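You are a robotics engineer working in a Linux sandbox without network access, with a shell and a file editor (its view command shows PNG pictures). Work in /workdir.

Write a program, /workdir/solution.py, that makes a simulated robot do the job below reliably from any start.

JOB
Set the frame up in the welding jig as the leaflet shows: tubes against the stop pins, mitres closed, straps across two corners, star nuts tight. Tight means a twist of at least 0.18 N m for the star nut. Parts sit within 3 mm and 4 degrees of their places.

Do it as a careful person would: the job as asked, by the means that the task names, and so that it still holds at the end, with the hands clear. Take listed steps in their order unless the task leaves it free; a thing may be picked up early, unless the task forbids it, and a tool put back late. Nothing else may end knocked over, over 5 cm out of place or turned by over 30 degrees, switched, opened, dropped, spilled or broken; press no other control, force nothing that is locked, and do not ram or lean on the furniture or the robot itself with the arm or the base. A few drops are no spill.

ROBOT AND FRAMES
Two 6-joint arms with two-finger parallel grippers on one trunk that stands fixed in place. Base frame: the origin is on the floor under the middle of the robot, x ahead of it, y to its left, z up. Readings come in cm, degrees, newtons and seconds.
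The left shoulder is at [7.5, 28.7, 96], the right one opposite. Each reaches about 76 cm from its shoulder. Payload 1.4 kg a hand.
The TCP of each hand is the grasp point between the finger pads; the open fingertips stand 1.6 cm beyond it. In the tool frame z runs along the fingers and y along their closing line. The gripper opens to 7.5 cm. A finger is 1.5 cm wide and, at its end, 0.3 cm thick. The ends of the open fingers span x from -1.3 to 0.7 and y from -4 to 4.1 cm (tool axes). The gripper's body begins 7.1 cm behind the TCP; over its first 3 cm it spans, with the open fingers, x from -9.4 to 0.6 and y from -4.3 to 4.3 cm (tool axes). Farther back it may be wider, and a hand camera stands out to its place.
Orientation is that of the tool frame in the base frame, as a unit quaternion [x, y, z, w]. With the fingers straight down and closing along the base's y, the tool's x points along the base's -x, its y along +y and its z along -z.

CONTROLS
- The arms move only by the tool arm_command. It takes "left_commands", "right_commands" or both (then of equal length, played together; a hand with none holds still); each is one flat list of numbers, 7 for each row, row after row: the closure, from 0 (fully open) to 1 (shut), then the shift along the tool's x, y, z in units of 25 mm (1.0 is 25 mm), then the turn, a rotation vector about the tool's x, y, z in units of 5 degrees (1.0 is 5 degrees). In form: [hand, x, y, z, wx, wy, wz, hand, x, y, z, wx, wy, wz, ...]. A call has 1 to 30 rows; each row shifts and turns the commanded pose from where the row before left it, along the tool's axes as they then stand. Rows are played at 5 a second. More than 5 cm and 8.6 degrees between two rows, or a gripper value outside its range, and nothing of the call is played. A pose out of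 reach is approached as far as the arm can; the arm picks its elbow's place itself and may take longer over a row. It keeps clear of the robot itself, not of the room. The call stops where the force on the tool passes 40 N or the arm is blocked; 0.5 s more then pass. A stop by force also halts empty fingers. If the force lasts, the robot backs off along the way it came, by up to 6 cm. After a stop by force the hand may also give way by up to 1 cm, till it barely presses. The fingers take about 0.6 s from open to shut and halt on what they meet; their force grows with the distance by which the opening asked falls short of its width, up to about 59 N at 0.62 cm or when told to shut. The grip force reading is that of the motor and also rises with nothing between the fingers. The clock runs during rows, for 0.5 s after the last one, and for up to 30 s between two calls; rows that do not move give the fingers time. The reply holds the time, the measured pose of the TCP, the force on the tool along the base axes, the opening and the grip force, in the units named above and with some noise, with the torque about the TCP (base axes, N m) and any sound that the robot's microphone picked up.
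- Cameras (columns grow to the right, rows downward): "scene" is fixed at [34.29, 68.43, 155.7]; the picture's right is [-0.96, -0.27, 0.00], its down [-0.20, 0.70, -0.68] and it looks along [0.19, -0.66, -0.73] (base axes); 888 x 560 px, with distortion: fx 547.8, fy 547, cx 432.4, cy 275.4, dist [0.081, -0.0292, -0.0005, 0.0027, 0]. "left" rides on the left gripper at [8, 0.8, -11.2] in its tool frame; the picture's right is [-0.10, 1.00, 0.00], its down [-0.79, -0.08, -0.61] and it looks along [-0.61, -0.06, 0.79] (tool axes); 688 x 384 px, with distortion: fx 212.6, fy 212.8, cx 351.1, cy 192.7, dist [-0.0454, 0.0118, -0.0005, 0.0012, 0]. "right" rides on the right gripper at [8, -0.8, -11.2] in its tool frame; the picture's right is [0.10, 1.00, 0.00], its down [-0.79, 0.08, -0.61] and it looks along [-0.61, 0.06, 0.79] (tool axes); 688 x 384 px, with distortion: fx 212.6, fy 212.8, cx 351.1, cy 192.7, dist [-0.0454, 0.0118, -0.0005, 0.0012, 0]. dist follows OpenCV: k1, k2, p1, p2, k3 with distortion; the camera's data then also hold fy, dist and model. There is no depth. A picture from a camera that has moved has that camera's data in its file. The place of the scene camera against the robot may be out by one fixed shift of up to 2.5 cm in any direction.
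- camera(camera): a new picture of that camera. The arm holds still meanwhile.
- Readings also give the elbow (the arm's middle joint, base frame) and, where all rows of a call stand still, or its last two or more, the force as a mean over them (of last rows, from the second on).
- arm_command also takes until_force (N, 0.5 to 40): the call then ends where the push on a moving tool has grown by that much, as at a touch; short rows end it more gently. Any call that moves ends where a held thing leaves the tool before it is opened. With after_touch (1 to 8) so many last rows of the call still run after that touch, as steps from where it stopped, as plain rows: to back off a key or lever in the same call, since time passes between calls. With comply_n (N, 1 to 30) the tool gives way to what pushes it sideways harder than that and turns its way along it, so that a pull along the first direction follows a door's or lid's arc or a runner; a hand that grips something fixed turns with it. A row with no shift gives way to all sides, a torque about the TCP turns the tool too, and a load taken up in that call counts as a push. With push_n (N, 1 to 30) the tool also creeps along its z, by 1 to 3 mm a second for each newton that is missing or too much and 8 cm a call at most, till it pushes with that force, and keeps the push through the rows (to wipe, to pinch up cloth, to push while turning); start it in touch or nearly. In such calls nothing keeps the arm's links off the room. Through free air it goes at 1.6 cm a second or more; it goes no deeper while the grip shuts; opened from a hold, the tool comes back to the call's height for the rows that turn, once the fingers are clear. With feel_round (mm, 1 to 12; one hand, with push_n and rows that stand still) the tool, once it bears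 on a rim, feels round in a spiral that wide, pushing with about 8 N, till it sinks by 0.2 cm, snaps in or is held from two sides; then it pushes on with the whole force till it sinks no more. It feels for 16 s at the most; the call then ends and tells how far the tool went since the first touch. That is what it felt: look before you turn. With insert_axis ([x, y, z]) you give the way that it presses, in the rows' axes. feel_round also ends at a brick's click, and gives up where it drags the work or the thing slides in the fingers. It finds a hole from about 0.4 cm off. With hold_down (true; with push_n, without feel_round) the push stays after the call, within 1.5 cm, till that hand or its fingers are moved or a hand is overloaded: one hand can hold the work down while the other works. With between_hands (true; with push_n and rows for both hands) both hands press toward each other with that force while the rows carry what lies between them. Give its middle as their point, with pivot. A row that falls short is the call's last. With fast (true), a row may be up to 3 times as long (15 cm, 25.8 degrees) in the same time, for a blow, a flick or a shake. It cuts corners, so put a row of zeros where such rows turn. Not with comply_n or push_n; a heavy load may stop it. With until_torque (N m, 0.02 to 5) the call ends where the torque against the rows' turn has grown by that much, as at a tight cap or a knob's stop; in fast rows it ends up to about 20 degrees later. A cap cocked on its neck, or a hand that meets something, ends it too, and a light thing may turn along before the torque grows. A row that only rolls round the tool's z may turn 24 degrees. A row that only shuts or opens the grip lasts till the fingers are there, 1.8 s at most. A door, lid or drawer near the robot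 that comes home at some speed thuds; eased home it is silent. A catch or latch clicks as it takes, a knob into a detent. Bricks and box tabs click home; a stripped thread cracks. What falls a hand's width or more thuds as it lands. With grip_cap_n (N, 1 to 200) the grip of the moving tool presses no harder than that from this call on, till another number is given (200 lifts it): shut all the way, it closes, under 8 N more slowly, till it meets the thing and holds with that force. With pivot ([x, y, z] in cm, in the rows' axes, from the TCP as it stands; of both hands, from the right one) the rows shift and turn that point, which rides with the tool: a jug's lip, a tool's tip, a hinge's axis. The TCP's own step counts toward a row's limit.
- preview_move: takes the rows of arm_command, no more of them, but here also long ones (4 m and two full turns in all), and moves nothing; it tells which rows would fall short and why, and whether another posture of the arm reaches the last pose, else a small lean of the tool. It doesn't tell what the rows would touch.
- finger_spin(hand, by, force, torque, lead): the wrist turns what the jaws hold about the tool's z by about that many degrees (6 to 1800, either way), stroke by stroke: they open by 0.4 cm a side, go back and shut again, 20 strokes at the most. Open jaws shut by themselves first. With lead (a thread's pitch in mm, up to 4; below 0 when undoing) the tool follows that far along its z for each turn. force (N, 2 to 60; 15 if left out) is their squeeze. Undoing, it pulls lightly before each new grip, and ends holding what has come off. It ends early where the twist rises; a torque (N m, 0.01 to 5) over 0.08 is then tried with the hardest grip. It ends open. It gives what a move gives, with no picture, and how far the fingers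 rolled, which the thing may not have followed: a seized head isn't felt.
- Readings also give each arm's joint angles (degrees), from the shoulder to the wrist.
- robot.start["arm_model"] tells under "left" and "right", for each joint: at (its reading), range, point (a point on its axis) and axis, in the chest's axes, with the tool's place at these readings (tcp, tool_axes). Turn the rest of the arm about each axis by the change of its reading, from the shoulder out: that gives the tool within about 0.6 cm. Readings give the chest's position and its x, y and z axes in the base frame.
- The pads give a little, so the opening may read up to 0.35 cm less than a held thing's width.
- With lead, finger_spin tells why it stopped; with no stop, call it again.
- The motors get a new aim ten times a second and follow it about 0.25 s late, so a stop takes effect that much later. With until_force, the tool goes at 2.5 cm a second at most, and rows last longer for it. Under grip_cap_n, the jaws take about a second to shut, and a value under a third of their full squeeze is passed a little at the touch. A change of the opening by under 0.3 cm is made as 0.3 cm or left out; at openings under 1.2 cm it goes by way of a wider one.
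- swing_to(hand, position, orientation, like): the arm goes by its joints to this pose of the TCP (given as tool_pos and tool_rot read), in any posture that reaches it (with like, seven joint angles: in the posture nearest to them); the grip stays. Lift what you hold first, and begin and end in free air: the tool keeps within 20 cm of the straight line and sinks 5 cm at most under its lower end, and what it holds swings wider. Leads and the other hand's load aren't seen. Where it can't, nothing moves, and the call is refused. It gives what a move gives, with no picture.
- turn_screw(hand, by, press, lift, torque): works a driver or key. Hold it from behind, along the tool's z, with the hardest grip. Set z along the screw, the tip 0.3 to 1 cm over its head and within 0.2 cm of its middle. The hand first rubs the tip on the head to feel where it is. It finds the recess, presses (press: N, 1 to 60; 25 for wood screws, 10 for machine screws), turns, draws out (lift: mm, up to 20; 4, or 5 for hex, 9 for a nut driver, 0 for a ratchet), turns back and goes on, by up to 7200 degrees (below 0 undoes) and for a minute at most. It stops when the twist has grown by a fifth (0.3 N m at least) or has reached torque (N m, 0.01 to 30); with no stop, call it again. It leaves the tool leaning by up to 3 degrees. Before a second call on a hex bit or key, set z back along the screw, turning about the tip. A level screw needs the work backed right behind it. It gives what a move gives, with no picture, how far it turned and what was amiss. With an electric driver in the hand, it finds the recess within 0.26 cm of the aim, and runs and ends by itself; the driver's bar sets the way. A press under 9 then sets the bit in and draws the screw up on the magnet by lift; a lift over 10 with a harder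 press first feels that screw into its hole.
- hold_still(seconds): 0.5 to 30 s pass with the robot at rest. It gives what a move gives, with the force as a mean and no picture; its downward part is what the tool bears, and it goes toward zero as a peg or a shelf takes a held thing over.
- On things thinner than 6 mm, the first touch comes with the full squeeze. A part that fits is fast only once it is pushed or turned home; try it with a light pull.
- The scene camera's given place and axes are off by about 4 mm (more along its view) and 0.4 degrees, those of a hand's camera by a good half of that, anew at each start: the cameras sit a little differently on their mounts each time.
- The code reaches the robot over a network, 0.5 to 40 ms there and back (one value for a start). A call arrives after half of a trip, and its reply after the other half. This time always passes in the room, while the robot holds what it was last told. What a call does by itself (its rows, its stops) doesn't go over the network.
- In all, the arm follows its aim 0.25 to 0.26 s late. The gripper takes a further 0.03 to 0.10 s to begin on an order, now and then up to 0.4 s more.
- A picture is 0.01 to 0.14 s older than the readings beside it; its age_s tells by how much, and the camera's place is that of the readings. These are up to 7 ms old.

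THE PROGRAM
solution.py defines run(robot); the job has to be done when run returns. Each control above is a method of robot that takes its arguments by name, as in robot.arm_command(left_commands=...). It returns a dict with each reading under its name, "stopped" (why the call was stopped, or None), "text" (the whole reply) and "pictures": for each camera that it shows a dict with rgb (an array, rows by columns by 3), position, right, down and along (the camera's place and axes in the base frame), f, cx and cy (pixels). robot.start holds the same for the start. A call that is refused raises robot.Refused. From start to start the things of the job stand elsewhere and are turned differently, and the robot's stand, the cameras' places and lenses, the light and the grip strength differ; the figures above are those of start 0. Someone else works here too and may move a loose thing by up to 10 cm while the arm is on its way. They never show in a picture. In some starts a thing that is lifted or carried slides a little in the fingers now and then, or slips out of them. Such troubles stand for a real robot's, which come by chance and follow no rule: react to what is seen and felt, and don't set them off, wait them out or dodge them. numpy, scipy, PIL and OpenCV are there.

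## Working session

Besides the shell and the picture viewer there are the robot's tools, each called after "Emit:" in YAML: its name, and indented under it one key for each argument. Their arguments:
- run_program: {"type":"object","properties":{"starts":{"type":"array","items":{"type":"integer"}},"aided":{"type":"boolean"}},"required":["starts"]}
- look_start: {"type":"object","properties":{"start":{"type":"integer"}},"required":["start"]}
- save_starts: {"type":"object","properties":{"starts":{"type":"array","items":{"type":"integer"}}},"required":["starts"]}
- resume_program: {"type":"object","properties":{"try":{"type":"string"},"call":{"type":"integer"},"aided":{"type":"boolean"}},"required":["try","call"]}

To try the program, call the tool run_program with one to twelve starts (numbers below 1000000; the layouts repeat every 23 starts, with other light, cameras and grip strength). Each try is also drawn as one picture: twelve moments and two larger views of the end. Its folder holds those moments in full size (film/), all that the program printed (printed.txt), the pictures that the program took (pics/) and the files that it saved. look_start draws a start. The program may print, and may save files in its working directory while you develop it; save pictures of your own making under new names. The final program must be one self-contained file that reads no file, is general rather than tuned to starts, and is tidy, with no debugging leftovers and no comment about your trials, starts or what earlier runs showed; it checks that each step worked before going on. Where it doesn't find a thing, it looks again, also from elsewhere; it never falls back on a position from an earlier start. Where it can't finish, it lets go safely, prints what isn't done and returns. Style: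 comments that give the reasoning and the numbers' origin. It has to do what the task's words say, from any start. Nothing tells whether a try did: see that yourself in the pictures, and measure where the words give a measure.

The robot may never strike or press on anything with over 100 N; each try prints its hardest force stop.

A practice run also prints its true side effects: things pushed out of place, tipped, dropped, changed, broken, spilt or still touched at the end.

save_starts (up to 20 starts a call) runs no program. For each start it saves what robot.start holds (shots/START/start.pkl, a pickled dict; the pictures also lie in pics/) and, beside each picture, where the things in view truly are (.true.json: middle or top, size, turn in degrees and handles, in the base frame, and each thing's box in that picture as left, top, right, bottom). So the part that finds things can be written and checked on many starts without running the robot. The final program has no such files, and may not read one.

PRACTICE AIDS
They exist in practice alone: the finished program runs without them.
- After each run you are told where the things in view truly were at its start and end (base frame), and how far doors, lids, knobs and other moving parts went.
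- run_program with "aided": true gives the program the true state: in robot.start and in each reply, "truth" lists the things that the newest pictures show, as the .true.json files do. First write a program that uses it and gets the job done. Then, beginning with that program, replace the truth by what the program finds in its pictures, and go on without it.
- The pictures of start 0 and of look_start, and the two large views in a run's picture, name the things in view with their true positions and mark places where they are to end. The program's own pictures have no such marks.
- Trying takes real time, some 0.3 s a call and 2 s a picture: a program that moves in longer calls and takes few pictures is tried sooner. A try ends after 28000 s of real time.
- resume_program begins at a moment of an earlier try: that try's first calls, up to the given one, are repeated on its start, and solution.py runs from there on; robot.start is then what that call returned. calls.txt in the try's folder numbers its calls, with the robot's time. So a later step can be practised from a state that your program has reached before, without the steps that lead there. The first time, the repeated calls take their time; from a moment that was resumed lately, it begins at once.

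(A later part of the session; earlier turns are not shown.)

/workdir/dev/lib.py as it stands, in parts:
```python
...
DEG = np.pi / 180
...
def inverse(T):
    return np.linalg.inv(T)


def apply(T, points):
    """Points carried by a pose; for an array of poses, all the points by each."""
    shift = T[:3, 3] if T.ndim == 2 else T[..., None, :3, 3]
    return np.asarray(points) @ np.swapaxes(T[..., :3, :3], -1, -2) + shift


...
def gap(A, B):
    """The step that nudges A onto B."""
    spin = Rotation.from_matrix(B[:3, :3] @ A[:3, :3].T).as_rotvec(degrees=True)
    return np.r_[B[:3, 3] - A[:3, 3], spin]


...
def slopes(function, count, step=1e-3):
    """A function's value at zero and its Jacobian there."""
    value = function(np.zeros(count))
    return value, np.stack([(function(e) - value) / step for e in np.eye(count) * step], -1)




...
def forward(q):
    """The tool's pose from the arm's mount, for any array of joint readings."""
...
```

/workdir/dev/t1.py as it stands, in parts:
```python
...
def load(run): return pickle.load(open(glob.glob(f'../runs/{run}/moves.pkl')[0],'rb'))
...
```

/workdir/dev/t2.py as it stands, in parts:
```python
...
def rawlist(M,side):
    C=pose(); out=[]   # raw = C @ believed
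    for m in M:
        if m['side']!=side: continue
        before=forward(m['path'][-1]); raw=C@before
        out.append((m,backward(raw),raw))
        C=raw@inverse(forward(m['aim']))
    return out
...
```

```bash
cd /workdir; cat src/15_hand.py src/20_view.py; cat dev/spy.py dev/h.py dev/g3.py dev/g4.py dev/t1.py dev/t2.py dev/show.py
```

```text
# ---------------------------------------------------------------- the hand's shape

FULL_OPENING, FINGERTIP = 7.5, 1.6
# A finger as the hand's camera shows it, from tip to root, in the tool's frame: the height
# z, where its back edge lies in x, and its thickness.  Its front edge stays at x = 0.6.
FINGER = np.array([(1.6, -0.44, 0.30), (0, -1.83, 0.52), (-2, -3.08, 1.09), (-4, -6.0, 1.97),
                   (-5.3, -9.3, 2.45), (-6.6, -9.3, 2.75)])
FINGER_FRONT = 0.6


def box(*spans):
    return np.array(np.meshgrid(*spans)).reshape(3, -1).T


def hand_solids(opening):
    """The corners of the convex pieces that the fingers and the gripper's body consist of."""
    sections = [box((back, FINGER_FRONT), (opening / 2, opening / 2 + thick), z) for z, back, thick in FINGER]
    pieces = [np.vstack(sections[:3]), np.vstack(sections[2:])]
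    return pieces + [piece * (1, -1, 1) for piece in pieces] + [box((-9.4, 0.7), (-4.6, 4.6), (-6.6, -20))]


def finger_points(opening):
    """Points over both fingers, the tips first, so close that no stud passes between them."""
    points = []
    for z in np.r_[FINGERTIP:-3:-0.4, -3.5:-7:-0.8]:
        back, thick = (np.interp(-z, -FINGER[:, 0], FINGER[:, k]) for k in (1, 2))
        across = np.linspace(back, FINGER_FRONT, int((FINGER_FRONT - back) / 1.1) + 2)
        points.append(box(across, np.outer((1, -1), (opening / 2, opening / 2 + thick)).ravel(), z))
    return np.vstack(points)


# The gripper's body and the camera's cube of 3 cm, each with some mm to spare.
BODY_POINTS = np.vstack([box(np.linspace(-10, 1.2, 11), np.linspace(-5, 5, 9), -6.3),
                         box((-10, 1.2), np.linspace(-5, 5, 9), (-8, -10)),
                         box(np.linspace(6, 10.4, 5), np.linspace(-2.6, 2.6, 5), (-9.6, -11.8, -14))])


def hand_points(opening):
    return np.vstack([finger_points(opening), BODY_POINTS])


def finger_outline(opening):
    """The fingers' edges that the camera sees against the room: (points, outward, along)."""
    z, back, thick = FINGER[::-1].T
    front_z, back_z = np.linspace(1.1, -5, 22), np.linspace(1.3, -2, 14)
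    front = np.c_[np.full(22, FINGER_FRONT), opening / 2 + np.interp(front_z, z, thick), front_z]
    rear = np.c_[np.interp(back_z, z, back), np.full(14, opening / 2), back_z]
    edges = np.array([np.r_[front, rear], np.repeat([(0, 1, 0), (0, -1, 0)], (22, 14), 0),
                      unit(np.r_[np.gradient(front, axis=0), np.gradient(rear, axis=0)])])
    return np.concatenate([edges, edges * (1, -1, 1)], 1)
# ---------------------------------------------------------------- pictures

class View:
    """A picture with its lens and its camera's pose T (axes: right, down, along)."""

    def __init__(self, picture):
        self.K = np.array([[picture["f"], 0, picture["cx"]], [0, picture["fy"], picture["cy"]], [0, 0, 1]])
        self.dist = np.array(picture["dist"], float)
        axes = np.array([picture["right"], picture["down"], picture["along"]]).T
        self.T = pose(Rotation.from_matrix(axes).as_matrix(), picture["position"])
        self.rgb = cv2.GaussianBlur(picture["rgb"].astype(np.float32), (0, 0), 0.7)
        self.grey = self.rgb.mean(-1)
        self.free = np.ones(self.grey.shape, np.float32)     # 0 where the hand itself shows

    def project(self, points, T=None):
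        T = self.T if T is None else T
        c = (points - T[:3, 3]) @ T[:3, :3]
        depth = np.maximum(c[..., 2], 1e-3)
        # The lens formula folds back far outside the picture, so such points are held off.
        x, y = np.clip(c[..., 0] / depth, -2.5, 2.5), np.clip(c[..., 1] / depth, -2.5, 2.5)
        k1, k2, p1, p2, k3 = self.dist
        r = x * x + y * y
        gain = 1 + r * (k1 + r * (k2 + r * k3))
        u = x * gain + 2 * p1 * x * y + p2 * (r + 2 * x * x)
        v = y * gain + 2 * p2 * x * y + p1 * (r + 2 * y * y)
        return np.stack([self.K[0, 0] * u + self.K[0, 2], self.K[1, 1] * v + self.K[1, 2]], -1)

    def rays(self, pixels):
        n = cv2.undistortPointsIter(np.array(pixels, float).reshape(-1, 1, 2), self.K, self.dist,
                                    None, None, (cv2.TERM_CRITERIA_COUNT, 20, 0)).reshape(-1, 2)
        return unit(np.c_[n, np.ones(len(n))] @ self.T[:3, :3].T)

    def ground(self, pixels, z):
        """Where the pixels' rays meet the level z."""
        d = self.rays(pixels)
        return self.T[:3, 3] + d * ((z - self.T[2, 3]) / np.minimum(d[:, 2], -1e-3))[:, None]

    @staticmethod
    def sample(image, pixels):
        """The image between its pixels; 0 outside."""
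        if not pixels.size:
            return np.zeros(pixels.shape[:-1] + image.shape[2:])
        uv = pixels.astype(np.float32).reshape(-1, pixels.shape[-2], 2)
        out = cv2.remap(image, uv[..., 0], uv[..., 1], cv2.INTER_LINEAR)
        return out.reshape(pixels.shape[:-1] + image.shape[2:])

    def paint(self, image, solids, T, margin):
        """Blanks an image where convex solids show, and so many pixels round them."""
        for corners in solids:
            outline = cv2.convexHull(np.rint(self.project(corners, T)).astype(np.int32))
            cv2.fillConvexPoly(image, outline, 0)
            cv2.polylines(image, [outline], True, 0, 2 * margin)

    def sees(self, points):
        return self.sample(self.free, self.project(points)) > 0.99

    def doubt_at(self, point):
        """The covariance with which the error of the camera's pose displaces a point."""
        lever = np.c_[np.eye(3), np.cross(np.eye(3), point - self.T[:3, 3]).T * DEG]
        return lever @ self.doubt @ lever.T + 0.02 ** 2 * np.eye(3)


def grid(middle, reach, z, step):
    """A field of points at the level z, for looking at a picture as if from above."""
    x, y = np.meshgrid(*(m + np.arange(-r, r + 1e-6, step) for m, r in zip(middle, np.broadcast_to(reach, 2))),
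                       indexing="ij")
    return np.stack([x, y, np.full_like(x, z)], -1)


def find_edges(view, image, points, outward, along, reach, T=None, darker=False):
    """Seeks, across each piece of outline, the steepest rise of the image toward the outside.

    In a colour image a change either way counts, but only a fall where darker is true.
    Returns the pixels found, the outline's normals in the picture and the rise per pixel.
    """
    uv = view.project(points, T)
    tangent = unit(view.project(points + 0.01 * along, T) - uv)
    normal = tangent[:, ::-1] * (1, -1)
    normal *= np.sign(((view.project(points + 0.01 * outward, T) - uv) * normal).sum(1))[:, None]
    steps = np.arange(-reach - 1.5, reach + 1.51, 0.5)
    line = uv[:, None] + steps[:, None] * normal[:, None]
    profile = sum(view.sample(image, line + side * tangent[:, None]) for side in (-0.7, 0, 0.7)) / 3
    rise = 2 * ndimage.gaussian_filter1d(profile, 1.2, axis=1, order=1, mode="nearest")
    if rise.ndim == 3:
        rise = norm(rise) * ((rise.sum(-1) < 0) | ~np.reshape(darker, (-1, 1)))
    clear = ndimage.minimum_filter1d(view.sample(view.free, line), 7, axis=1, mode="nearest") > 0.99
    peak = (rise[:, 1:-1] > rise[:, :-2]) & (rise[:, 1:-1] >= rise[:, 2:]) & clear[:, 1:-1]
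    merit = peak * rise[:, 1:-1] * np.exp(-0.5 * (steps[1:-1] / reach) ** 2)
    i, k = np.arange(len(uv)), merit.argmax(1) + 1
    a, b, c = rise[i, k - 1], rise[i, k], rise[i, k + 1]
    offset = steps[k] + 0.25 * np.clip((a - c) / np.minimum(a - 2 * b + c, -1e-9), -2, 2)
    return uv + offset[:, None] * normal, normal, np.where(merit.max(1) > 0, b, 0)


def robust_step(misses, jacobian, weights, prior, drift, scale):
    """Least squares that discounts misses beyond scale pixels.

    prior is the information on the unknowns beforehand, drift how far they have left their
    prior mean.  Returns the step, the information that the misses add and their weights.
    """
    step = np.zeros(jacobian.shape[1])
    for _ in range(6):
        w = weights / (1 + ((misses + jacobian @ step) / scale) ** 2) ** 1.5
        info = (jacobian * w[:, None]).T @ jacobian
        step = -np.linalg.solve(info + prior, jacobian.T @ (w * misses) + prior @ drift)
    return step, info, w


# ---------------------------------------------------------------- seeing the plate

def dark_spots(view, middle, reach, z):
    """Places at the level z that are darker than a ring round them, as the holes are."""
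    points = grid(middle, reach, z, 0.2)
    uv = view.project(points)
    shade = cv2.GaussianBlur(np.log(view.sample(view.grey, uv) + 6), (0, 0), 1.7)
    ring = np.stack([np.roll(shade, tuple(d), (0, 1)) for d in np.rint(circle(8)[:, :2] * 7).astype(int)])
    depth = (np.sort(ring, 0)[1] - shade) * (ndimage.minimum_filter(view.sample(view.free, uv), 9) > 0.99)
    peaks = (depth == ndimage.maximum_filter(depth, 11)) & (depth > 0.2)
    return points[peaks], uv[peaks]


def lay_grid(spots, yaws, scales, reach):
    """The best ways to lay the plate's holes on the spots: (score, yaw, scale, middle)."""
    low = spots[:, :2].min(0) - 40
    field = np.ones(np.ceil((spots[:, :2].max(0) + 40 - low) / 0.2).astype(int), np.uint8)
    field[tuple(np.rint((spots[:, :2] - low) / 0.2).astype(int).T)] = 0
    field = np.exp(-(cv2.distanceTransform(field, cv2.DIST_L2, 5) * 0.2 / 0.9) ** 2)
    ways = []
    for yaw in yaws:
        for scale in scales:
            holes = (HOLES @ turn(2, yaw).T)[:, :2] * scale
            middles = (spots[:, None, :2] - holes).reshape(-1, 2)
            middles = middles[norm(middles) < reach]
            if len(middles):
                cells = np.rint((middles[:, None] + holes - low) / 0.2).astype(int)
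                score = field[cells[..., 0], cells[..., 1]].sum(1)
                ways.append((score.max(), yaw, scale, middles[score.argmax()]))
    return sorted(ways, key=lambda way: -way[0])


def fit_spots(view, T, pixels, holes, prior):
    """Moves the camera pose T so that the holes fall on the pixels where they were seen."""
    start = T
    for scale in (12, 4, 2):
        misses, J = slopes(lambda s: (view.project(holes, nudged(T, s)) - pixels).ravel(), 6)
        T = nudged(T, robust_step(misses, J, np.ones(len(misses)), prior, gap(start, T), scale)[0])
    return T


def fit_rims(view, T, holes, expected, prior):
    """Fits the camera pose T to the holes' rims: (pose, information, holes that agree)."""
    outward = np.tile(circle(16), (len(holes), 1))
    centres = np.repeat(holes, 16, 0)
    # Blur makes dark holes look smaller, so their radius is a seventh unknown.
    prior7, widen = np.diag(np.full(7, 1 / 0.04 ** 2)), 0.0
    prior7[:6, :6] = prior
    for reach in (3, 2, 1.5):
        rims = centres + (HOLE_RADIUS + widen) * outward
        found, normal, rise = find_edges(view, view.grey, rims, outward, np.cross(UP, outward), reach, T)
        misses, J = slopes(lambda s: ((view.project(rims + s[6] * outward, nudged(T, s[:6])) - found)
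                                      * normal).sum(1), 7)
        step, info, w = robust_step(misses, J, np.clip(rise / 3 - 0.5, 0, 1), prior7,
                                    np.r_[gap(expected, T), widen], reach / 2.5)
        T, widen = nudged(T, step[:6]), widen + step[6]
    info = info[:6, :6] - np.outer(info[:6, 6], info[6, :6]) / (info[6, 6] + prior7[6, 6])
    return T, info, w.reshape(-1, 16).mean(1) > 0.4


def yellow_edge(view, T):
    """How much yellower the plate's near edge is than its far edge, with the camera at T."""
    def yellowness(x):
        points = np.c_[np.full(15, x), np.linspace(-12, 12, 15), np.full(15, PLATE_TOP)]
        rgb = view.sample(view.rgb, view.project(points, T)) + 6
        return np.percentile(np.log(rgb[:, 1] / rgb[:, 2]), 70)
    return yellowness(0.3 - PLATE_HALF[0]) - yellowness(PLATE_HALF[0] - 0.6)


def search_plate(view):
    """The camera's pose over the plate, wherever on the bench that stands, or None.

    The view's own pose is the one that the robot reads, in the base frame.
    """
    z = TABLE_HEIGHT + PLATE_TOP
    spots, pixels = dark_spots(view, np.mean(BENCH, 0), np.ptp(BENCH, axis=0) / 2 + 5, z)
    if len(spots) < 12:
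        return None
    # Readings that are 6 degrees out stretch the view from above by up to a tenth.
    loose = np.diag(1 / np.array([4.0, 4, 4, 6, 6, 6]) ** 2)
    best, most = None, 14           # a grid laid one step beside the true one explains fewer
    for _, yaw, scale, middle in lay_grid(spots, np.arange(-90, 90, 3), (0.9, 0.95, 1, 1.05, 1.1), 200)[:6]:
        for half_turn in (0, 180):
            plate = flat(*middle, z - PLATE_TOP, yaw + half_turn)
            apart = norm(apply(plate, HOLES * (scale, scale, 1))[:, None] - spots)
            near = apart.min(1) < 1.3
            T = fit_spots(view, inverse(plate) @ view.T, pixels[apart.argmin(1)[near]], HOLES[near], loose)
            T, _, agree = fit_rims(view, T, HOLES, T, loose)
            if agree.sum() > most and yellow_edge(view, T) > 0.3:
                best, most = T, agree.sum()
    return best


def sight_plate(view, holes, spread):
    """Corrects view.T, whose covariance is spread, by the holes; returns the information won."""
    holes = holes[view.sees(holes)]
    # Holes that are seen flatter than 14 degrees are slits of two pixels or so.
    holes = holes[unit(view.T[:3, 3] - holes)[:, 2] > 0.25]
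    if len(holes) < 3:
        return None
    prior, T = inverse(spread), view.T
    spots, pixels = dark_spots(view, (0, 0), 17, PLATE_TOP)
    ways = lay_grid(spots, (-3, -1.5, 0, 1.5, 3), (1,), 2.3) if len(spots) else []   # under half a pitch
    if ways and ways[0][0] > 2.5:
        apart = norm(apply(flat(*ways[0][3], 0, ways[0][1]), holes)[:, None] - spots)
        near = apart.min(1) < 1.0
        if near.sum() >= 3:
            T = fit_spots(view, T, pixels[apart.argmin(1)[near]], holes[near], prior / 4)
    T, _, agree = fit_rims(view, T, holes, view.T, prior)
    if agree.sum() < 3:
        return None
    view.T, info, agree = fit_rims(view, T, holes[agree], view.T, prior)
    view.holes = int(agree.sum())
    return info


import pickle,time
np.set_printoptions(suppress=True,precision=2,linewidth=200)
LOG=[]; TRUTH={}
class Spy:
    def __init__(s,robot): s.r=robot; s.start=robot.start; s.Refused=robot.Refused; s.n=0; s.truth=[]
    def __getattr__(s,k):
        f=getattr(s.r,k)
        def g(**kw):
            s.n+=1; r=f(**kw); s.reply=r
            if k=='camera':
                s.last=r['pictures'][kw['camera']]; s.truth=r.get('truth',[])
            return r
        return g
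_look=Bench.look
def _spy_look(self,arm):
    pre=arm.tool(); q0=arm.q; v=_look(self,arm); r=arm.robot
    if CHAT: print(f'  [{r.n}] look {arm.side} holes {getattr(v,"holes",0)} corr',gap(pre,arm.tool()),'sd',np.sqrt(np.diag(v.doubt_at(arm.tool()[:3,3]))))
    pic=dict(r.last); pic['rgb']=cv2.imencode('.png',pic['rgb'])[1] if KEEP else None
    LOG.append(dict(n=r.n,side=arm.side,pic=pic,T=v.T,lens=arm.lens(),opening=arm.opening,truth=r.truth,holes=getattr(v,'holes',0),
        parts=[(p.kind.name,p.T) for p in self.parts],load=arm.load and (arm.load.kind.name,arm.load.T),wood=arm.wood,doubt=v.doubt,q=arm.q))
    v.n=r.n
    return v
Bench.look=_spy_look; KEEP=True
MOVES=[]
def dump(): pickle.dump(LOG,open('log.pkl','wb')); pickle.dump(MOVES,open('moves.pkl','wb'))
CHAT=True
_follow=Arm.follow
def _spy_follow(self,path,*a,**k):
    q0=self.q; r=_follow(self,path,*a,**k); miss=self.q-path[-1]
    MOVES.append(dict(side=self.side,n=self.robot.n,q0=q0,path=np.array(path),q=self.q,free=k.get('free',True),load=self.load and (self.load.kind.name,self.load.T),
        F=self.reply[self.side+'_contact_force'],M=self.reply[self.side+'_ft_torque'],aim=backward(self.aim)))
    if CHAT and abs(miss).max()>0.6: print(f'  [{self.robot.n}] miss',miss,'rows',len(path),'peak',abs(np.diff(np.r_[[q0],path],axis=0)).max(0).round(1))
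    return r
Arm.follow=_spy_follow
_KINDS={k.name:k for k in (PIN,LONG,SHORT,STRAP,NUT,HOLDER)}
def plain(o):
    if isinstance(o,Part): return ('Part',{k:(v.name if isinstance(v,Kind) else v) for k,v in o.__dict__.items() if not isinstance(v,(Part,Stop))})
    return o
def unplain(o):
    if isinstance(o,tuple) and o[0]=='Part':
        p=Part(_KINDS[o[1]['kind']],o[1]['T']); p.__dict__.update({k:v for k,v in o[1].items() if k!='kind'}); return p
    return o
def snap(b):
    n=b.arms[0].robot.n
    d=dict(arms=[{k:plain(v) for k,v in a.__dict__.items() if k not in('robot','field','reply')} for a in b.arms],parts=[plain(p) for p in b.parts],
           backdrop=b.backdrop.astype(np.float16),busy=b.busy and b.arms.index(b.busy),n=n,extra={k:v for k,v in b.__dict__.items() if k in('tight',)})
    pickle.dump(d,open(f'snap{n}.pkl','wb')); print('SNAP',n)
def restore(cls,robot,run,n):
    d=pickle.load(open(f'/workdir/runs/{run}/snap{n}.pkl','rb')); r=Spy(robot); now=robot.start
    r.start=pickle.load(open(f'/workdir/shots/{int(run.split("start")[1])%23}/start.pkl','rb')); b=cls(r); r.n=n
    for a,s in zip(b.arms,d['arms']): a.__dict__.update({k:unplain(v) for k,v in s.items()}); a.reply=now
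    b.parts=[unplain(p) for p in d['parts']]; b.backdrop=d['backdrop'].astype(np.float32); b.busy=None if d['busy'] is None else b.arms[d['busy']]
    b.__dict__.update(d['extra']); return b
PIN_GOALS=[flat(x,y,PLATE_TOP+1.2) for x,y in ((2.5,12.5),(-2.5,12.5),(-7.5,7.5),(-7.5,-7.5))]
def state(a,goal,tag):
    r=a.reply; P=a.tool()@a.load.T; tip=apply(P,(0,0,a.load.kind.bottom))-apply(goal,(0,0,a.load.kind.bottom))
    print(f'   [{a.robot.n}]',tag,'tip',tip,'rot',gap(goal,P)[3:],'F',np.array(r[a.side+'_contact_force']),'M',np.array(r[a.side+'_ft_torque']),'open',a.opening,r['stopped'] or '')
def describe(b,leg):
    a,arm,g,c=leg; G=a.grips.poses[g]; out=f"{'LR'[arm]} {a.part.kind.name} p{np.degrees(np.arctan2(-G[2,0],-G[2,2])):.0f} t{a.grips.tilt[g]:.0f}"
    for s in (a,c):
        k=s.cost[arm,g].argmin(); T=s.tools[g,k]; out+=f" {s.part.place} lean{np.degrees(np.arccos(-T[2,2])):.0f} j{b.arms[arm].play(T):.0f} r{s.room[g,k]:.1f}"
    return out
def truth(a,name):
    print('   truth',[(t['centre'],t['yaw'],t['tilt']) for t in a.robot.truth if name in t['name'] and 'holder' not in t['name']])

def quick(b,sides):
    global CHAT
    CHAT=False; views=[]
    for a in b.arms: a.swing(b.waiting(a))
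    for a in b.arms: views+=b.find_jig(a)
    for a in b.arms:
        if a.side in sides:
            pts=b.spots(3,1.5,2); pts=pts[(a.sign*pts[:,1]>10)&(abs(pts[:,1])<52)]; had=np.zeros(len(pts))
            views+=[b.look_at(a,pts,had,5) for _ in range(3)]
    b.find_leaflet(views); b.pick_out(views,(5,0),(27,58))
def best_leg(b,kind,goals,done=()):
    best=(np.inf,)
    for p in b.parts:
        if p.kind is kind and p not in done:
            rel=b.relief(p); c,legs=plan_legs(b.arms,p,goals,lambda:resting_places(kind,rel,b.spots(6,0,5)),rel)
            if c<best[0]: best=(c,legs)
    print('LEG',round(best[0],2),len(best[1]),describe(b,best[1][0])); return best[1]
def raw(a,rows,**opt):
    t=a.reply['clock']; r=a.note(a.robot.arm_command(**{a.side+'_commands':list(map(float,np.ravel(rows)))},**opt)); a.aim=None
    print('   raw',opt.keys(),round(r['clock']-t,1),'s:',' / '.join(l for l in r['text'].split('\n') if not l.startswith(('left_','right_','clock','chest','truth')))[:400])
    return r
GOALS=[(PIN,g,(0,0,0)) for g in PIN_GOALS]+[(SHORT,flat(0,10.25,PLATE_TOP+1),(0,-0.3,0)),(LONG,flat(-5.25,0,PLATE_TOP+1,90),(0.25,-0.6,0)),
  (LONG,flat(5.25,0,PLATE_TOP+1,-90),(0.2,-0.2,0)),(SHORT,flat(0,-10.25,PLATE_TOP+1,180),(0,-0.35,0))]+[(STRAP,flat(*s,PLATE_TOP+2.5,45),(0,0,0)) for s in STUDS]
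def run(robot):
    global CHAT
    b=Hands(Spy(robot)); done=[]
    try:
        CHAT=False; b.survey(); print('missing',[k.name for k in b.missing()])
        for kind,G,aside in GOALS:
            aside=np.array(aside,float)
            for rep in range(4):
                legs=best_leg(b,kind,[G],done); leg=legs[0]; a=b.arms[leg[1]]; last=len(legs)==1
                b.take(a,leg[0],leg[2]); goal,op=b.bring(a,leg[3],leg[2],aside*last)
                if kind is PIN and goal[2,2]>0.9: b.enter(a,goal,2.0); b.seat(a,goal)
                elif kind is STRAP and last: b.enter(a,goal,2.7); b.seat(a,goal); b.slide_home(a,goal)
                else:
                    a.settle(a.holding(goal,aside*last+2.6*UP),0.12); a.glide(a.holding(goal,aside*last+0.4*UP),4); state(a,goal,'low')
                    b.seat(a,goal,aside*last)
                    if last: b.slide_home(a,goal)
                p=b.release(a,op); p.T=goal.copy(); b.sight(a,p); truth(a,kind.name.split()[-1])
                if last: done.append(p); snap(b); break
    finally: dump()
def run(robot):
    b=restore(Hands,robot,'026_start11',91)
    _send=Arm.send
    def send(s,aims,*a,**k):
        _send(s,aims,*a,**k); print('      aim',np.array(aims[-1]),'q',s.q,'rows',len(aims),'|',' / '.join(l for l in s.reply['text'].split('\n') if not l.startswith(('left_','right_','chest','truth')))[:300],s.reply['left_contact_force'])
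    Arm.send=send
    try:
        done=[p for p in b.parts if p.kind is PIN and abs(p.place[1])<15]
        leg=best_leg(b,PIN,PIN_GOALS[2:3],done)[0]; b.take(b.arms[leg[1]],leg[0],leg[2])
    finally: dump()
from lib import *
import pickle,glob,sys
np.set_printoptions(suppress=True,precision=2,linewidth=200)
def load(run): return pickle.load(open(glob.glob(f'../runs/{run}/moves.pkl')[0],'rb'))
if __name__=='__main__':
  M=load('028_start15'); off={'left':np.zeros(6),'right':np.zeros(6)}
  for m in M:
    miss=m['q']-m['path'][-1]; d=m['path'][-1]-m['path'][max(-len(m['path']),-5)] if len(m['path'])>5 else m['path'][-1]-m['q0']
    if m['n']>60 and m['side']=='left' and m['n']<215: print(m['n'],m['load'] and m['load'][0][:4],m['free'],'q',m['q'][:4].round(0),'d',d[:5],'miss',miss[:5],'raw',(miss+off[m['side']])[:5])
    if m['free']: off[m['side']]+=0.5*miss
from t1 import *
def rawlist(M,side):
    C=pose(); out=[]   # raw = C @ believed
    for m in M:
        if m['side']!=side: continue
        before=forward(m['path'][-1]); raw=C@before
        out.append((m,backward(raw),raw))
        C=raw@inverse(forward(m['aim']))
    return out
if __name__=='__main__':
  for m,a,raw in rawlist(load(sys.argv[1]),sys.argv[2]):
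    if len(m['path'])>8: print(m['n'],m['load'] and m['load'][0][:4],m['free'],len(m['path']),'q',m['q'].round(0),'q-raw',m['q']-a,'cart',gap(raw,forward(m['q'])))
from lib import *
import pickle
np.set_printoptions(suppress=True,precision=2,linewidth=200)
def canvas(rgb,k): return cv2.resize(np.clip(rgb,0,255).astype(np.uint8)[...,::-1],None,fx=k,fy=k,interpolation=cv2.INTER_CUBIC)
def dots(im,uv,k,col=(0,255,0),r=1):
    for u,v in uv.reshape(-1,2):
        if abs(u)<2000 and abs(v)<2000: cv2.circle(im,(int(((u+.5)*k-.5)*16),int(((v+.5)*k-.5)*16)),int(r*16),col,-1,cv2.LINE_AA,4)
def tile(ims,n,path='/tmp/a.png'):
    ims=list(ims)
    while len(ims)%n: ims.append(ims[0]*0)
    cv2.imwrite(path,np.vstack([np.hstack(ims[i:i+n]) for i in range(0,len(ims),n)]))
def mkview(e):
    v=View(e['pic']); v.T=e['T']; v.paint(v.free,hand_solids(e['opening']),e['lens'],2); v.tool=v.T@inverse(e['lens']); v.doubt=e.get('doubt',np.eye(6)*.01); return v
KINDS={k.name:k for k in (PIN,LONG,SHORT,STRAP,NUT,HOLDER)}
def loadlog(run):
    import glob
    out=[]
    for e in pickle.load(open(glob.glob(f'/workdir/runs/{run}*/log.pkl')[0],'rb')):
        e['pic']['rgb']=cv2.imdecode(e['pic']['rgb'],1)
        v=mkview(e); v.tints=tint_maps(v,e['wood']); v.e=e; v.n=e['n']; v.parts=[Part(KINDS[k],T) for k,T in e['parts']]
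        v.load=e['load'] and Part(KINDS[e['load'][0]],v.tool@e['load'][1]); out.append(v)
    return out
def overlay(v,parts=(),k=1,holes=True):
    im=canvas(v.rgb,k)
    if holes: dots(im,v.project(HOLES),k,(0,255,0),1)
    for p in parts:
        cam=inverse(p.T)@v.T
        pts=np.concatenate([pr.edges(cam[:3,3]) for pr in p.kind.prisms] if p.kind is PIN else [p.kind.prisms[0].rim,p.kind.circles],1)[0]
        dots(im,v.project(pts,cam),k,(255,255,0),.5+.25*k)
    cv2.putText(im,f"{v.n} h{v.e['holes']}",(5,20),0,.6,(0,0,255),2)
    return im
```

```bash
cd /workdir/dev; cat > t3.py <<'E'
from t2 import *
from scipy.optimize import least_squares
def torque(q,p):
    _,J=slopes(lambda s: apply(forward(q+s),p)[2:],6)
    return -J[0]/DEG/100   # N m per N
rows=[]
import itertools
for run in ('028_start9','028_start15','028_start17'):
    M=load(run)
    for side in ('left','right'):
        L=rawlist(M,side)
        for m,a,raw in L:
            if m['free'] and len(m['path'])>3 and np.isfinite(a).all():
                rows.append((run+side,m['n'],m['load'][0] if m['load'] else None,m['q'],m['q']-a,torque(m['q'],m['load'][1][:3,3]) if m['load'] else np.zeros(6),m['path'][-1]-m['path'][-4],m))
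print(len(rows))
for k in set(r[2] for r in rows):
    R=[r for r in rows if r[2]==k]; D=np.array([r[4] for r in R]); Tq=np.array([r[5] for r in R])
    print(k,len(R),'mean',D.mean(0),'sd',D.std(0),'tq',Tq.mean(0),Tq.std(0))
    if k: print('   slope',(D*Tq).sum(0)/np.maximum((Tq**2).sum(0),1e-9),'res',(D-Tq*(D*Tq).sum(0)/np.maximum((Tq**2).sum(0),1e-9)).std(0))
for r in rows:
    if r[0].endswith('15left') : print(r[1],r[2],r[3].round(0),r[4],r[5])
E
python3 t3.py | head -120
```

```text
403
None 290 mean [-0.05  0.14 -0.02  0.04 -0.04 -0.02] sd [0.17 0.36 0.67 0.46 0.19 0.17] tq [0. 0. 0. 0. 0. 0.] [0. 0. 0. 0. 0. 0.]
long tube 36 mean [ 0.12  0.41  1.9   1.52 -0.04 -0.14] sd [0.23 0.27 0.54 0.84 0.25 0.22] tq [ 0.    0.44  0.37  0.14 -0.   -0.  ] [0.   0.09 0.05 0.05 0.01 0.  ]
   slope [ 0.    0.94  5.05 11.62 16.96 87.35] res [0.23 0.25 0.49 0.44 0.23 0.23]
stop pin 77 mean [-0.04  0.52  0.28  0.65 -0.15  0.02] sd [0.22 0.71 1.38 0.91 0.31 0.19] tq [ 0.    0.43  0.33  0.08 -0.01  0.01] [0.   0.08 0.05 0.05 0.03 0.01]
   slope [0.   1.22 0.84 7.83 8.82 5.45] res [0.22 0.7  1.38 0.81 0.2  0.17]
3 None [-24.  24.  66.  77.   1.  -0.] [ 0.23  0.08  0.05 -0.1   0.47  0.05] [0. 0. 0. 0. 0. 0.]
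5 None [-5. 22. 69. 80. -0. -0.] [ 0.04  0.25  0.13 -0.07 -0.13 -0.02] [0. 0. 0. 0. 0. 0.]
7 None [-40.  40.  41.  83.   0.  -0.] [-0.06  0.15 -0.1  -0.1   0.21  0.06] [0. 0. 0. 0. 0. 0.]
9 None [-20.  34.  52.  75.  -0.  -0.] [-0.06  0.14  0.31 -0.09 -0.06  0.04] [0. 0. 0. 0. 0. 0.]
11 None [-29.  19.  71.  83.   0.  -0.] [ 0.15 -0.01  0.12  0.02  0.11  0.11] [0. 0. 0. 0. 0. 0.]
14 None [-10.  20.  99.  51.  12. -20.] [ 0.11  0.42 -0.22  0.34  0.04  0.31] [0. 0. 0. 0. 0. 0.]
16 None [  5.  55.  51.  74.   2. -24.] [ 0.08 -0.28  0.44 -0.38  0.22  0.08] [0. 0. 0. 0. 0. 0.]
18 None [45.  5. 92. 75. -0. -0.] [-0.08  0.05 -0.16  0.22 -0.27  0.1 ] [0. 0. 0. 0. 0. 0.]
29 None [ 24.  29.  67.  81.   4. -93.] [ 0.1   0.21 -0.13  0.1  -0.07  0.13] [0. 0. 0. 0. 0. 0.]
32 None [36. 28. 74. 53.  2. 66.] [-0.08  0.1  -0.04  0.23 -0.22  0.17] [0. 0. 0. 0. 0. 0.]
34 None [  7.  57.  40.  55. -24.  57.] [ 0.1  -0.28  0.28 -0.23  0.18  0.06] [0. 0. 0. 0. 0. 0.]
36 None [45.  5. 92. 75. -0. -0.] [-0.13  0.05 -0.21  0.08 -0.25  0.05] [0. 0. 0. 0. 0. 0.]
85 None [ 14. -24. 146.  16.  15. -54.] [ 0.35 -0.43 -0.1   0.47  0.21  0.29] [0. 0. 0. 0. 0. 0.]
86 None [ 13. -19. 152.   5.  15. -54.] [0.07 0.13 0.11 0.25 0.01 0.33] [0. 0. 0. 0. 0. 0.]
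87 None [ 13. -24. 146.  15.  15. -54.] [ 0.05 -0.36  0.16  0.03 -0.08 -0.07] [0. 0. 0. 0. 0. 0.]
88 None [ 13. -19. 152.   5.  15. -54.] [ 0.09  0.17  0.15  0.31 -0.03  0.12] [0. 0. 0. 0. 0. 0.]
89 None [ 13. -23. 146.  15.  15. -54.] [-0.04 -0.1  -0.    0.09 -0.11  0.08] [0. 0. 0. 0. 0. 0.]
90 None [-46.  32.  75.  36.   5. -25.] [ 0.11 -0.02  0.14 -0.05  0.27 -0.08] [0. 0. 0. 0. 0. 0.]
91 None [-46.  33.  81.  29.   5. -25.] [ 0.09 -0.14  0.14  0.07 -0.1  -0.05] [0. 0. 0. 0. 0. 0.]
92 None [-46.  33.  76.  36.   5. -25.] [ 0.17  0.12  0.74 -0.44  0.07 -0.05] [0. 0. 0. 0. 0. 0.]
94 None [-46.  33.  75.  36.   5. -25.] [ 0.03  0.07  0.88 -0.4  -0.07  0.01] [0. 0. 0. 0. 0. 0.]
95 None [-37.  16.  99.  24.   6. -23.] [-0.11  0.14  0.35 -0.03 -0.1   0.06] [0. 0. 0. 0. 0. 0.]
96 None [-37.  18. 105.  17.   6. -23.] [-0.18  0.    0.17  0.21 -0.2  -0.13] [0. 0. 0. 0. 0. 0.]
97 None [-37.  16. 100.  23.   7. -23.] [-0.2  -0.09  0.73 -0.55 -0.11  0.04] [0. 0. 0. 0. 0. 0.]
98 None [-37.  18. 105.  17.   6. -23.] [-0.24 -0.19  0.48 -0.2  -0.13 -0.26] [0. 0. 0. 0. 0. 0.]
99 None [-36.  16. 100.  24.   6. -23.] [-0.13 -0.18  0.97 -0.56 -0.15 -0.31] [0. 0. 0. 0. 0. 0.]
100 None [-21.   6. 111.  43.   6. -62.] [-0.44 -0.06  0.44 -0.41 -0.4  -0.34] [0. 0. 0. 0. 0. 0.]
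101 None [-21.   8. 117.  35.   6. -62.] [-0.29 -0.14  0.65 -0.3  -0.24 -0.48] [0. 0. 0. 0. 0. 0.]
102 None [-21.   5. 111.  43.   6. -62.] [-0.29 -0.21  0.62 -0.4  -0.27 -0.19] [0. 0. 0. 0. 0. 0.]
103 None [-21.   7. 117.  35.   6. -62.] [ 0.01 -0.35  0.74 -0.12  0.04 -0.19] [0. 0. 0. 0. 0. 0.]
104 None [-21.   6. 111.  43.   6. -62.] [-0.03 -0.18  0.82 -0.33  0.03 -0.2 ] [0. 0. 0. 0. 0. 0.]
105 None [-12.  -8. 126.  44.   0.  55.] [-0.23 -0.52  0.79 -0.15 -0.14 -0.29] [0. 0. 0. 0. 0. 0.]
106 None [-12.  -5. 132.  35.   0.  55.] [-0.24 -0.11  0.79 -0.41 -0.16 -0.36] [0. 0. 0. 0. 0. 0.]
107 None [-11.  -8. 125.  44.   0.  55.] [-0.1  -0.26  0.4  -0.16  0.   -0.3 ] [0. 0. 0. 0. 0. 0.]
108 None [-11.  -5. 132.  35.   0.  55.] [-0.1   0.    0.46 -0.14 -0.05 -0.29] [0. 0. 0. 0. 0. 0.]
109 None [-11.  -8. 126.  43.   0.  55.] [ 0.02 -0.45  0.78 -0.58 -0.01 -0.1 ] [0. 0. 0. 0. 0. 0.]
110 None [-17.  41.  63.  45.   6. -62.] [ 0.09 -0.75  1.34 -0.81  0.09 -0.1 ] [0. 0. 0. 0. 0. 0.]
111 None [-18.  41.  69.  37.   5. -63.] [ 0.08 -0.51  0.95 -0.53 -0.14 -0.11] [0. 0. 0. 0. 0. 0.]
112 None [-17.  41.  64.  44.   6. -63.] [ 0.14 -0.4   1.97 -1.42 -0.09 -0.12] [0. 0. 0. 0. 0. 0.]
114 None [-17.  41.  62.  45.   6. -63.] [ 0.19 -0.27  1.18 -0.72 -0.03 -0.15] [0. 0. 0. 0. 0. 0.]
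115 None [-27.   2. 131.  -3.   1.  51.] [ 0.02 -0.17  0.54 -0.25 -0.01 -0.02] [0. 0. 0. 0. 0. 0.]
116 None [-27.   7. 136. -13.   1.  50.] [-0.14 -0.07  0.37 -0.03 -0.35 -0.29] [0. 0. 0. 0. 0. 0.]
117 None [-27.   2. 132.  -4.   1.  50.] [-0.06 -0.08  0.47 -0.46 -0.21 -0.27] [0. 0. 0. 0. 0. 0.]
118 None [-27.   7. 136. -13.   1.  51.] [-0.22  0.03  0.55 -0.54 -0.26  0.21] [0. 0. 0. 0. 0. 0.]
119 None [-27.   2. 132.  -4.   1.  50.] [-0.16 -0.21  0.85 -0.74 -0.31 -0.2 ] [0. 0. 0. 0. 0. 0.]
120 None [-50.  23.  93.  26.   2.  40.] [ 0.01 -0.3   0.94 -0.76  0.12 -0.16] [0. 0. 0. 0. 0. 0.]
121 None [-51.  25.  98.  18.   2.  40.] [-0.18 -0.27  0.92 -0.55 -0.24 -0.12] [0. 0. 0. 0. 0. 0.]
122 None [-50.  23.  92.  26.   2.  40.] [-0.17  0.11  0.79 -0.72 -0.19 -0.15] [0. 0. 0. 0. 0. 0.]
123 None [-50.  25.  97.  19.   2.  39.] [-0.07 -0.11  0.47 -0.09 -0.14 -0.37] [0. 0. 0. 0. 0. 0.]
124 None [-50.  23.  92.  26.   2.  40.] [-0.1   0.17  0.49 -0.44 -0.16 -0.21] [0. 0. 0. 0. 0. 0.]
125 None [-38.  59.  51.  50.  -1. -12.] [-0.13 -0.22  0.36 -0.51 -0.15 -0.34] [0. 0. 0. 0. 0. 0.]
128 None [-38.  61.  56.  43.  -1. -13.] [-0.03 -0.41  0.97 -0.39 -0.1  -0.33] [0. 0. 0. 0. 0. 0.]
130 stop pin [-38.  60.  53.  49.  -1. -12.] [ 0.02  0.53  1.79 -0.64  0.01 -0.06] [-0.    0.52  0.29  0.04 -0.01  0.  ]
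132 stop pin [-38.   2. 117.  28.   4.  14.] [-0.06  0.19  0.78  0.49 -0.12 -0.27] [-0.    0.36  0.35  0.1  -0.   -0.  ]
133 stop pin [-38.   5. 123.  19.   4.  14.] [-0.17  0.14  0.9   0.32 -0.23 -0.28] [-0.    0.36  0.34  0.1  -0.   -0.  ]
134 stop pin [-38.   2. 117.  27.   4.  14.] [-0.18 -0.17  1.21  0.13 -0.19 -0.14] [-0.    0.36  0.35  0.11 -0.   -0.  ]
135 stop pin [-38.   5. 122.  19.   4.  14.] [-0.21  0.14  1.03  0.19 -0.12 -0.35] [-0.    0.36  0.34  0.11 -0.   -0.  ]
136 stop pin [-38.   2. 117.  27.   4.  14.] [-0.12 -0.09  1.25  0.19 -0.12 -0.33] [-0.    0.36  0.35  0.11 -0.   -0.  ]
137 stop pin [  0.  44.  54.  63.   3. -38.] [-0.04 -0.39  1.72 -0.46 -0.39  0.08] [-0.    0.48  0.3   0.05 -0.03  0.01]
138 stop pin [  0.  44.  63.  54.   3. -38.] [ 0.   -0.2   2.03 -0.88 -0.25  0.18] [-0.    0.48  0.3   0.05 -0.03  0.01]
139 stop pin [  0.  44.  55.  63.   3. -38.] [-0.02 -0.32  2.28 -0.75 -0.39  0.11] [-0.    0.48  0.3   0.05 -0.03  0.01]
140 stop pin [  0.  44.  63.  55.   3. -38.] [ 0.08 -0.01  1.97 -0.52 -0.28  0.12] [-0.    0.48  0.3   0.05 -0.03  0.01]
141 stop pin [  0.  44.  55.  62.   3. -38.] [-0.01 -0.3   2.26 -0.87 -0.4   0.24] [-0.    0.48  0.3   0.05 -0.03  0.01]
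142 stop pin [-10.   1. 123.  18.  10. -77.] [-0.04 -0.19  1.06  0.79 -0.59  0.05] [-0.    0.38  0.38  0.14 -0.06  0.03]
143 stop pin [-10.   5. 128.  10.  10. -77.] [-0.01 -0.08  1.08  0.72 -0.6   0.12] [-0.    0.39  0.36  0.14 -0.06  0.03]
144 stop pin [-10.   2. 123.  17.  10. -77.] [ 0.2  -0.08  1.41  0.25 -0.34  0.1 ] [-0.    0.39  0.38  0.14 -0.06  0.03]
145 stop pin [-10.   5. 127.  10.  10. -77.] [ 0.15  0.09  0.84  0.81 -0.42  0.21] [-0.    0.39  0.36  0.14 -0.06  0.03]
146 stop pin [-10.   2. 123.  18.  10. -77.] [ 0.2  -0.02  1.14  0.68 -0.48  0.2 ] [-0.    0.39  0.38  0.14 -0.06  0.03]
147 stop pin [ -9.  43.  63.  39.   6. -72.] [ 0.09 -0.52  1.84  0.06  0.08  0.23] [-0.    0.56  0.38  0.13 -0.05  0.02]
148 stop pin [ -9.  44.  70.  31.   6. -72.] [ 0.14 -0.5   1.97 -0.03 -0.06  0.28] [-0.    0.56  0.38  0.13 -0.05  0.02]
149 stop pin [ -9.  43.  65.  38.   6. -72.] [ 0.13 -0.01  2.47 -0.13 -0.3   0.29] [-0.    0.56  0.38  0.13 -0.05  0.02]
153 stop pin [-37.  12. 102.  59.   1.  48.] [-0.01 -0.2   1.2  -0.41  0.2  -0.01] [-0.    0.31  0.26  0.01  0.03 -0.  ]
154 stop pin [-37.  14. 107.  52.   1.  48.] [ 0.16 -0.12  1.15 -0.45  0.3  -0.05] [-0.    0.31  0.25  0.    0.03 -0.  ]
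155 stop pin [-38.  12. 101.  60.   1.  48.] [-0.04 -0.34  1.36 -0.46  0.28 -0.28] [-0.    0.31  0.25  0.    0.03 -0.  ]
156 stop pin [-38.  14. 107.  52.   1.  48.] [-0.11 -0.18  1.16 -0.36  0.23 -0.1 ] [-0.    0.31  0.24  0.    0.03 -0.  ]
157 stop pin [-37.  12. 101.  60.   1.  48.] [-0.04 -0.09  1.17 -0.55  0.28 -0.  ] [-0.    0.31  0.25  0.    0.03 -0.  ]
158 stop pin [  9.  13. 106.  28.   5. -21.] [0.33 0.43 1.56 0.14 0.07 0.18] [-0.    0.41  0.35  0.1  -0.03  0.01]
160 stop pin [  9.  12. 106.  27.   5. -21.] [ 0.42  0.06  1.56  0.08 -0.04  0.15] [-0.    0.41  0.35  0.11 -0.02  0.01]
161 stop pin [  9.  15. 111.  20.   5. -21.] [ 0.36 -0.12  1.06  0.5   0.03  0.34] [-0.    0.41  0.35  0.11 -0.02  0.01]
162 stop pin [  8.  12. 106.  27.   5. -21.] [ 0.19 -0.06  1.52  0.1  -0.13 -0.02] [-0.    0.41  0.35  0.11 -0.02  0.01]
163 stop pin [-24.  29.  74.  66.   2. -72.] [ 0.05 -0.73  2.1  -0.76 -0.33  0.04] [-0.    0.41  0.29  0.03 -0.05  0.01]
164 stop pin [-25.  30.  81.  59.   2. -73.] [-0.12 -0.53  1.92 -0.41 -0.43 -0.19] [-0.    0.41  0.28  0.03 -0.05  0.01]
165 stop pin [-24.  30.  74.  66.   2. -72.] [ 0.01 -0.26  2.06 -0.61 -0.65  0.03] [-0.    0.41  0.28  0.03 -0.05  0.01]
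166 stop pin [-25.  30.  81.  59.   3. -73.] [-0.09 -0.43  2.06 -0.7  -0.78 -0.25] [-0.    0.41  0.28  0.03 -0.05  0.01]
167 stop pin [-24.  29.  74.  66.   3. -73.] [-0.02 -0.5   2.38 -0.93 -0.62 -0.11] [-0.    0.41  0.28  0.03 -0.05  0.01]
168 stop pin [-42.  39.  75.  18.   5.  -1.] [ 0.09 -0.28  2.13  0.63 -0.   -0.06] [-0.    0.57  0.41  0.16 -0.01  0.  ]
169 stop pin [-42.  42.  79.  11.   4.  -0.] [ 0.13 -0.1   1.35  0.48  0.02  0.18] [-0.    0.58  0.41  0.16 -0.01  0.  ]
170 stop pin [-42.  40.  75.  17.   4.  -1.] [ 0.09  0.28  1.72  0.53  0.02 -0.03] [-0.    0.58  0.41  0.16 -0.01  0.  ]
172 stop pin [-42.  40.  75.  16.   4.  -1.] [ 0.08  0.2   2.08 -0.09 -0.07  0.03] [-0.    0.58  0.41  0.16 -0.01  0.  ]
173 stop pin [ 13.  24. 113.  23.   6.   7.] [ 0.47  0.01  1.36 -0.1   0.27  0.56] [-0.    0.36  0.26  0.05 -0.01  0.  ]
218 None [ 13.  23. 112.  24.   5.   8.] [ 0.45 -0.06  0.89 -0.72  0.13  0.04] [0. 0. 0. 0. 0. 0.]
219 None [ 36.  63.  50.  66.  -0. -55.] [ 0.42 -0.96  1.62 -0.55 -0.06 -0.07] [0. 0. 0. 0. 0. 0.]
223 None [ 36.  66.  52.  61.   0. -54.] [ 0.44 -0.78  1.63 -0.71  0.09  0.25] [0. 0. 0. 0. 0. 0.]
225 long tube [ 36.  66.  50.  66.   0. -54.] [ 0.32  0.91  2.65 -1.62  0.15  0.3 ] [-0.    0.48  0.24 -0.01 -0.   -0.  ]
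228 long tube [-24.  40.  79.  19.   1.  49.] [ 0.25  0.15  2.4   1.77  0.41 -0.03] [-0.    0.58  0.41  0.17  0.   -0.  ]
230 long tube [-25.  40.  79.  16.   1.  48.] [ 0.24  1.06  2.31  1.61 -0.03 -0.25] [-0.    0.59  0.42  0.17  0.   -0.  ]
232 long tube [-25.  39.  79.  16.   1.  48.] [ 0.24  0.93  2.35  1.71  0.07 -0.19] [-0.    0.59  0.42  0.18 -0.   -0.  ]
233 long tube [  3.  -2. 128.  11.   1.  37.] [ 0.38  0.15  1.77  2.37 -0.31 -0.07] [-0.    0.4   0.4   0.17 -0.   -0.  ]
235 long tube [  3.  -1. 126.  12.   1.  38.] [0.39 0.41 1.98 1.92 0.09 0.02] [-0.    0.4   0.41  0.17  0.   -0.  ]
236 long tube [  3.   2. 130.   4.   1.  38.] [0.42 0.51 1.76 2.11 0.24 0.25] [-0.    0.4   0.39  0.17  0.   -0.  ]
237 long tube [  3.  -2. 126.  13.   0.  38.] [ 0.28  0.35  2.14  1.92  0.19 -0.02] [-0.    0.4   0.41  0.17  0.   -0.  ]
238 long tube [-21.  36.  66.  47.   4. -48.] [ 0.28  0.1   2.49  1.15 -0.01 -0.32] [-0.    0.54  0.38  0.13 -0.01  0.  ]
239 long tube [-21.  37.  73.  39.   4. -48.] [ 0.15  0.07  2.11  1.36 -0.61 -0.03] [-0.    0.54  0.38  0.13 -0.01  0.  ]
241 long tube [-21.  37.  74.  38.   5. -49.] [ 0.3   0.51  2.04  1.43 -0.17  0.04] [-0.    0.54  0.38  0.13 -0.02  0.  ]
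242 long tube [-21.  36.  69.  45.   5. -49.] [ 0.32  0.44  3.03  0.58 -0.16 -0.19] [-0.    0.53  0.38  0.13 -0.02  0.  ]
243 long tube [-17.  39.  72.  30.   2.  34.] [ 0.14  0.34  2.4   1.68  0.07 -0.05] [-0.    0.57  0.41  0.16 -0.   -0.  ]
244 long tube [-17.  41.  76.  23.   2.  35.] [ 0.19  0.57  1.52  2.33  0.17 -0.07] [-0.    0.58  0.4   0.16 -0.   -0.  ]
245 long tube [-17.  39.  73.  29.   2.  35.] [0.22 0.88 2.46 1.42 0.21 0.15] [-0.    0.57  0.41  0.16 -0.   -0.  ]
247 long tube [-17.  38.  74.  28.   1.  35.] [0.24 0.43 2.96 1.28 0.   0.03] [-0.    0.57  0.41  0.16 -0.   -0.  ]
248 long tube [ -1.  -4. 127.  29.   1.  55.] [0.42 0.27 1.48 1.52 0.01 0.11] [-0.    0.33  0.35  0.11  0.   -0.  ]
250 long tube [ -1.  -4. 126.  31.  -0.  56.] [ 0.35  0.07  1.93  1.21  0.19 -0.14] [-0.    0.33  0.35  0.11  0.   -0.  ]
251 long tube [ -1.  -0. 130.  24.  -0.  56.] [0.19 0.44 1.36 1.41 0.37 0.26] [-0.    0.33  0.33  0.11  0.   -0.  ]
252 long tube [ -1.  -4. 126.  32.  -0.  56.] [ 0.43  0.01  2.05  1.01  0.48 -0.02] [-0.    0.33  0.35  0.11  0.   -0.  ]
253 long tube [-24. -11. 132.  12.   5.  10.] [ 0.14  0.18  1.53  2.71 -0.15 -0.22] [-0.    0.37  0.42  0.18 -0.01 -0.  ]
```

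```bash
cd /workdir/dev; cat >> t3.py <<'E'
print('FIT')
keys=sorted(set(r[0] for r in rows)); knots=np.arange(0,400,40.); A=[];y=[];info=[]
nk=len(knots); N=len(keys)*nk*3
for r in rows:
    if r[3][2]<38: continue
    _,J=slopes(lambda s: gap(forward(r[3]),forward(r[3]+s)),6); Ji=inverse(J)
    w=np.maximum(1-abs(r[1]-knots)/40,0); B=np.zeros((6,len(keys),nk,3)); B[:,keys.index(r[0])]=Ji[:,None,:3]*w[:,None]
    L=np.zeros((6,2,5))
    if r[2]:
        k=0 if r[2]=='stop pin' else 1
        for j in range(1,6): L[j,k,j-1]=r[5][j]
    A.append(np.c_[B.reshape(6,-1),L.reshape(6,-1),np.eye(6)]); y.append(r[4]); info.append(r)
A=np.vstack(A); y=np.concatenate(y)
D=np.zeros((len(keys)*(nk)*3,A.shape[1]))
i=0
for k in range(len(keys)):
    for n in range(nk):
        for c in range(3):
            D[i,(k*nk+n)*3+c]=1
            if n: D[i,(k*nk+n-1)*3+c]=-1
            i+=1
x=np.linalg.lstsq(np.vstack([A,2*D]),np.r_[y,np.zeros(len(D))],rcond=None)[0]
print(x[N:N+10].reshape(2,5),x[N+10:]); res=(y-A@x).reshape(-1,6); print(res.std(0))
for k in range(len(keys)): print(keys[k],x[:N].reshape(len(keys),nk,3)[k,:8].ravel())
for nm in (None,'stop pin','long tube'): print(nm,res[[r[2]==nm for r in info]].std(0))
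E
python3 t3.py | sed -n '/FIT/,$p'
```

```text
FIT
[[ 1.13  0.39  8.1   8.53  6.08]
 [ 1.93  1.75 16.01 15.63 73.34]] [ 0.03  0.03  0.15 -0.02 -0.    0.02]
[0.13 0.23 0.31 0.26 0.16 0.14]
028_start15left [ 0.01  0.01  0.01 -0.05  0.05  0.08 -0.08  0.02  0.04 -0.19 -0.07 -0.18 -0.33  0.13 -0.18 -0.35  0.1  -0.21 -0.28  0.09 -0.21 -0.24  0.07 -0.22]
028_start15right [-0.05 -0.17 -0.13  0.1  -0.16  0.06  0.27 -0.01  0.11  0.28 -0.    0.11  0.28 -0.    0.11  0.28 -0.    0.11  0.28 -0.    0.11  0.28 -0.    0.11]
028_start17left [ 0.02 -0.01 -0.01 -0.01 -0.12  0.05  0.13 -0.12  0.08  0.01 -0.    0.06  0.01 -0.    0.06  0.01 -0.    0.06  0.01 -0.    0.06  0.01 -0.    0.06]
028_start17right [ 0.21 -0.02 -0.07  0.04 -0.13  0.05  0.13  0.08  0.17  0.13  0.08  0.17  0.13  0.08  0.17  0.13  0.08  0.17  0.13  0.08  0.17  0.13  0.08  0.17]
028_start9left [ 0.01  0.05  0.05  0.15  0.09  0.09  0.12  0.06  0.03  0.18 -0.06  0.06  0.31 -0.21  0.25  0.4  -0.17  0.41  0.4  -0.17  0.41  0.4  -0.17  0.41]
028_start9right [ 0.02 -0.07 -0.02  0.12 -0.04 -0.08 -0.12 -0.23 -0.31 -0.12 -0.23 -0.31 -0.12 -0.23 -0.31 -0.12 -0.23 -0.31 -0.12 -0.23 -0.31 -0.12 -0.23 -0.31]
None [0.13 0.24 0.33 0.26 0.16 0.14]
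stop pin [0.13 0.23 0.23 0.23 0.17 0.12]
long tube [0.1  0.22 0.3  0.28 0.2  0.14]
```

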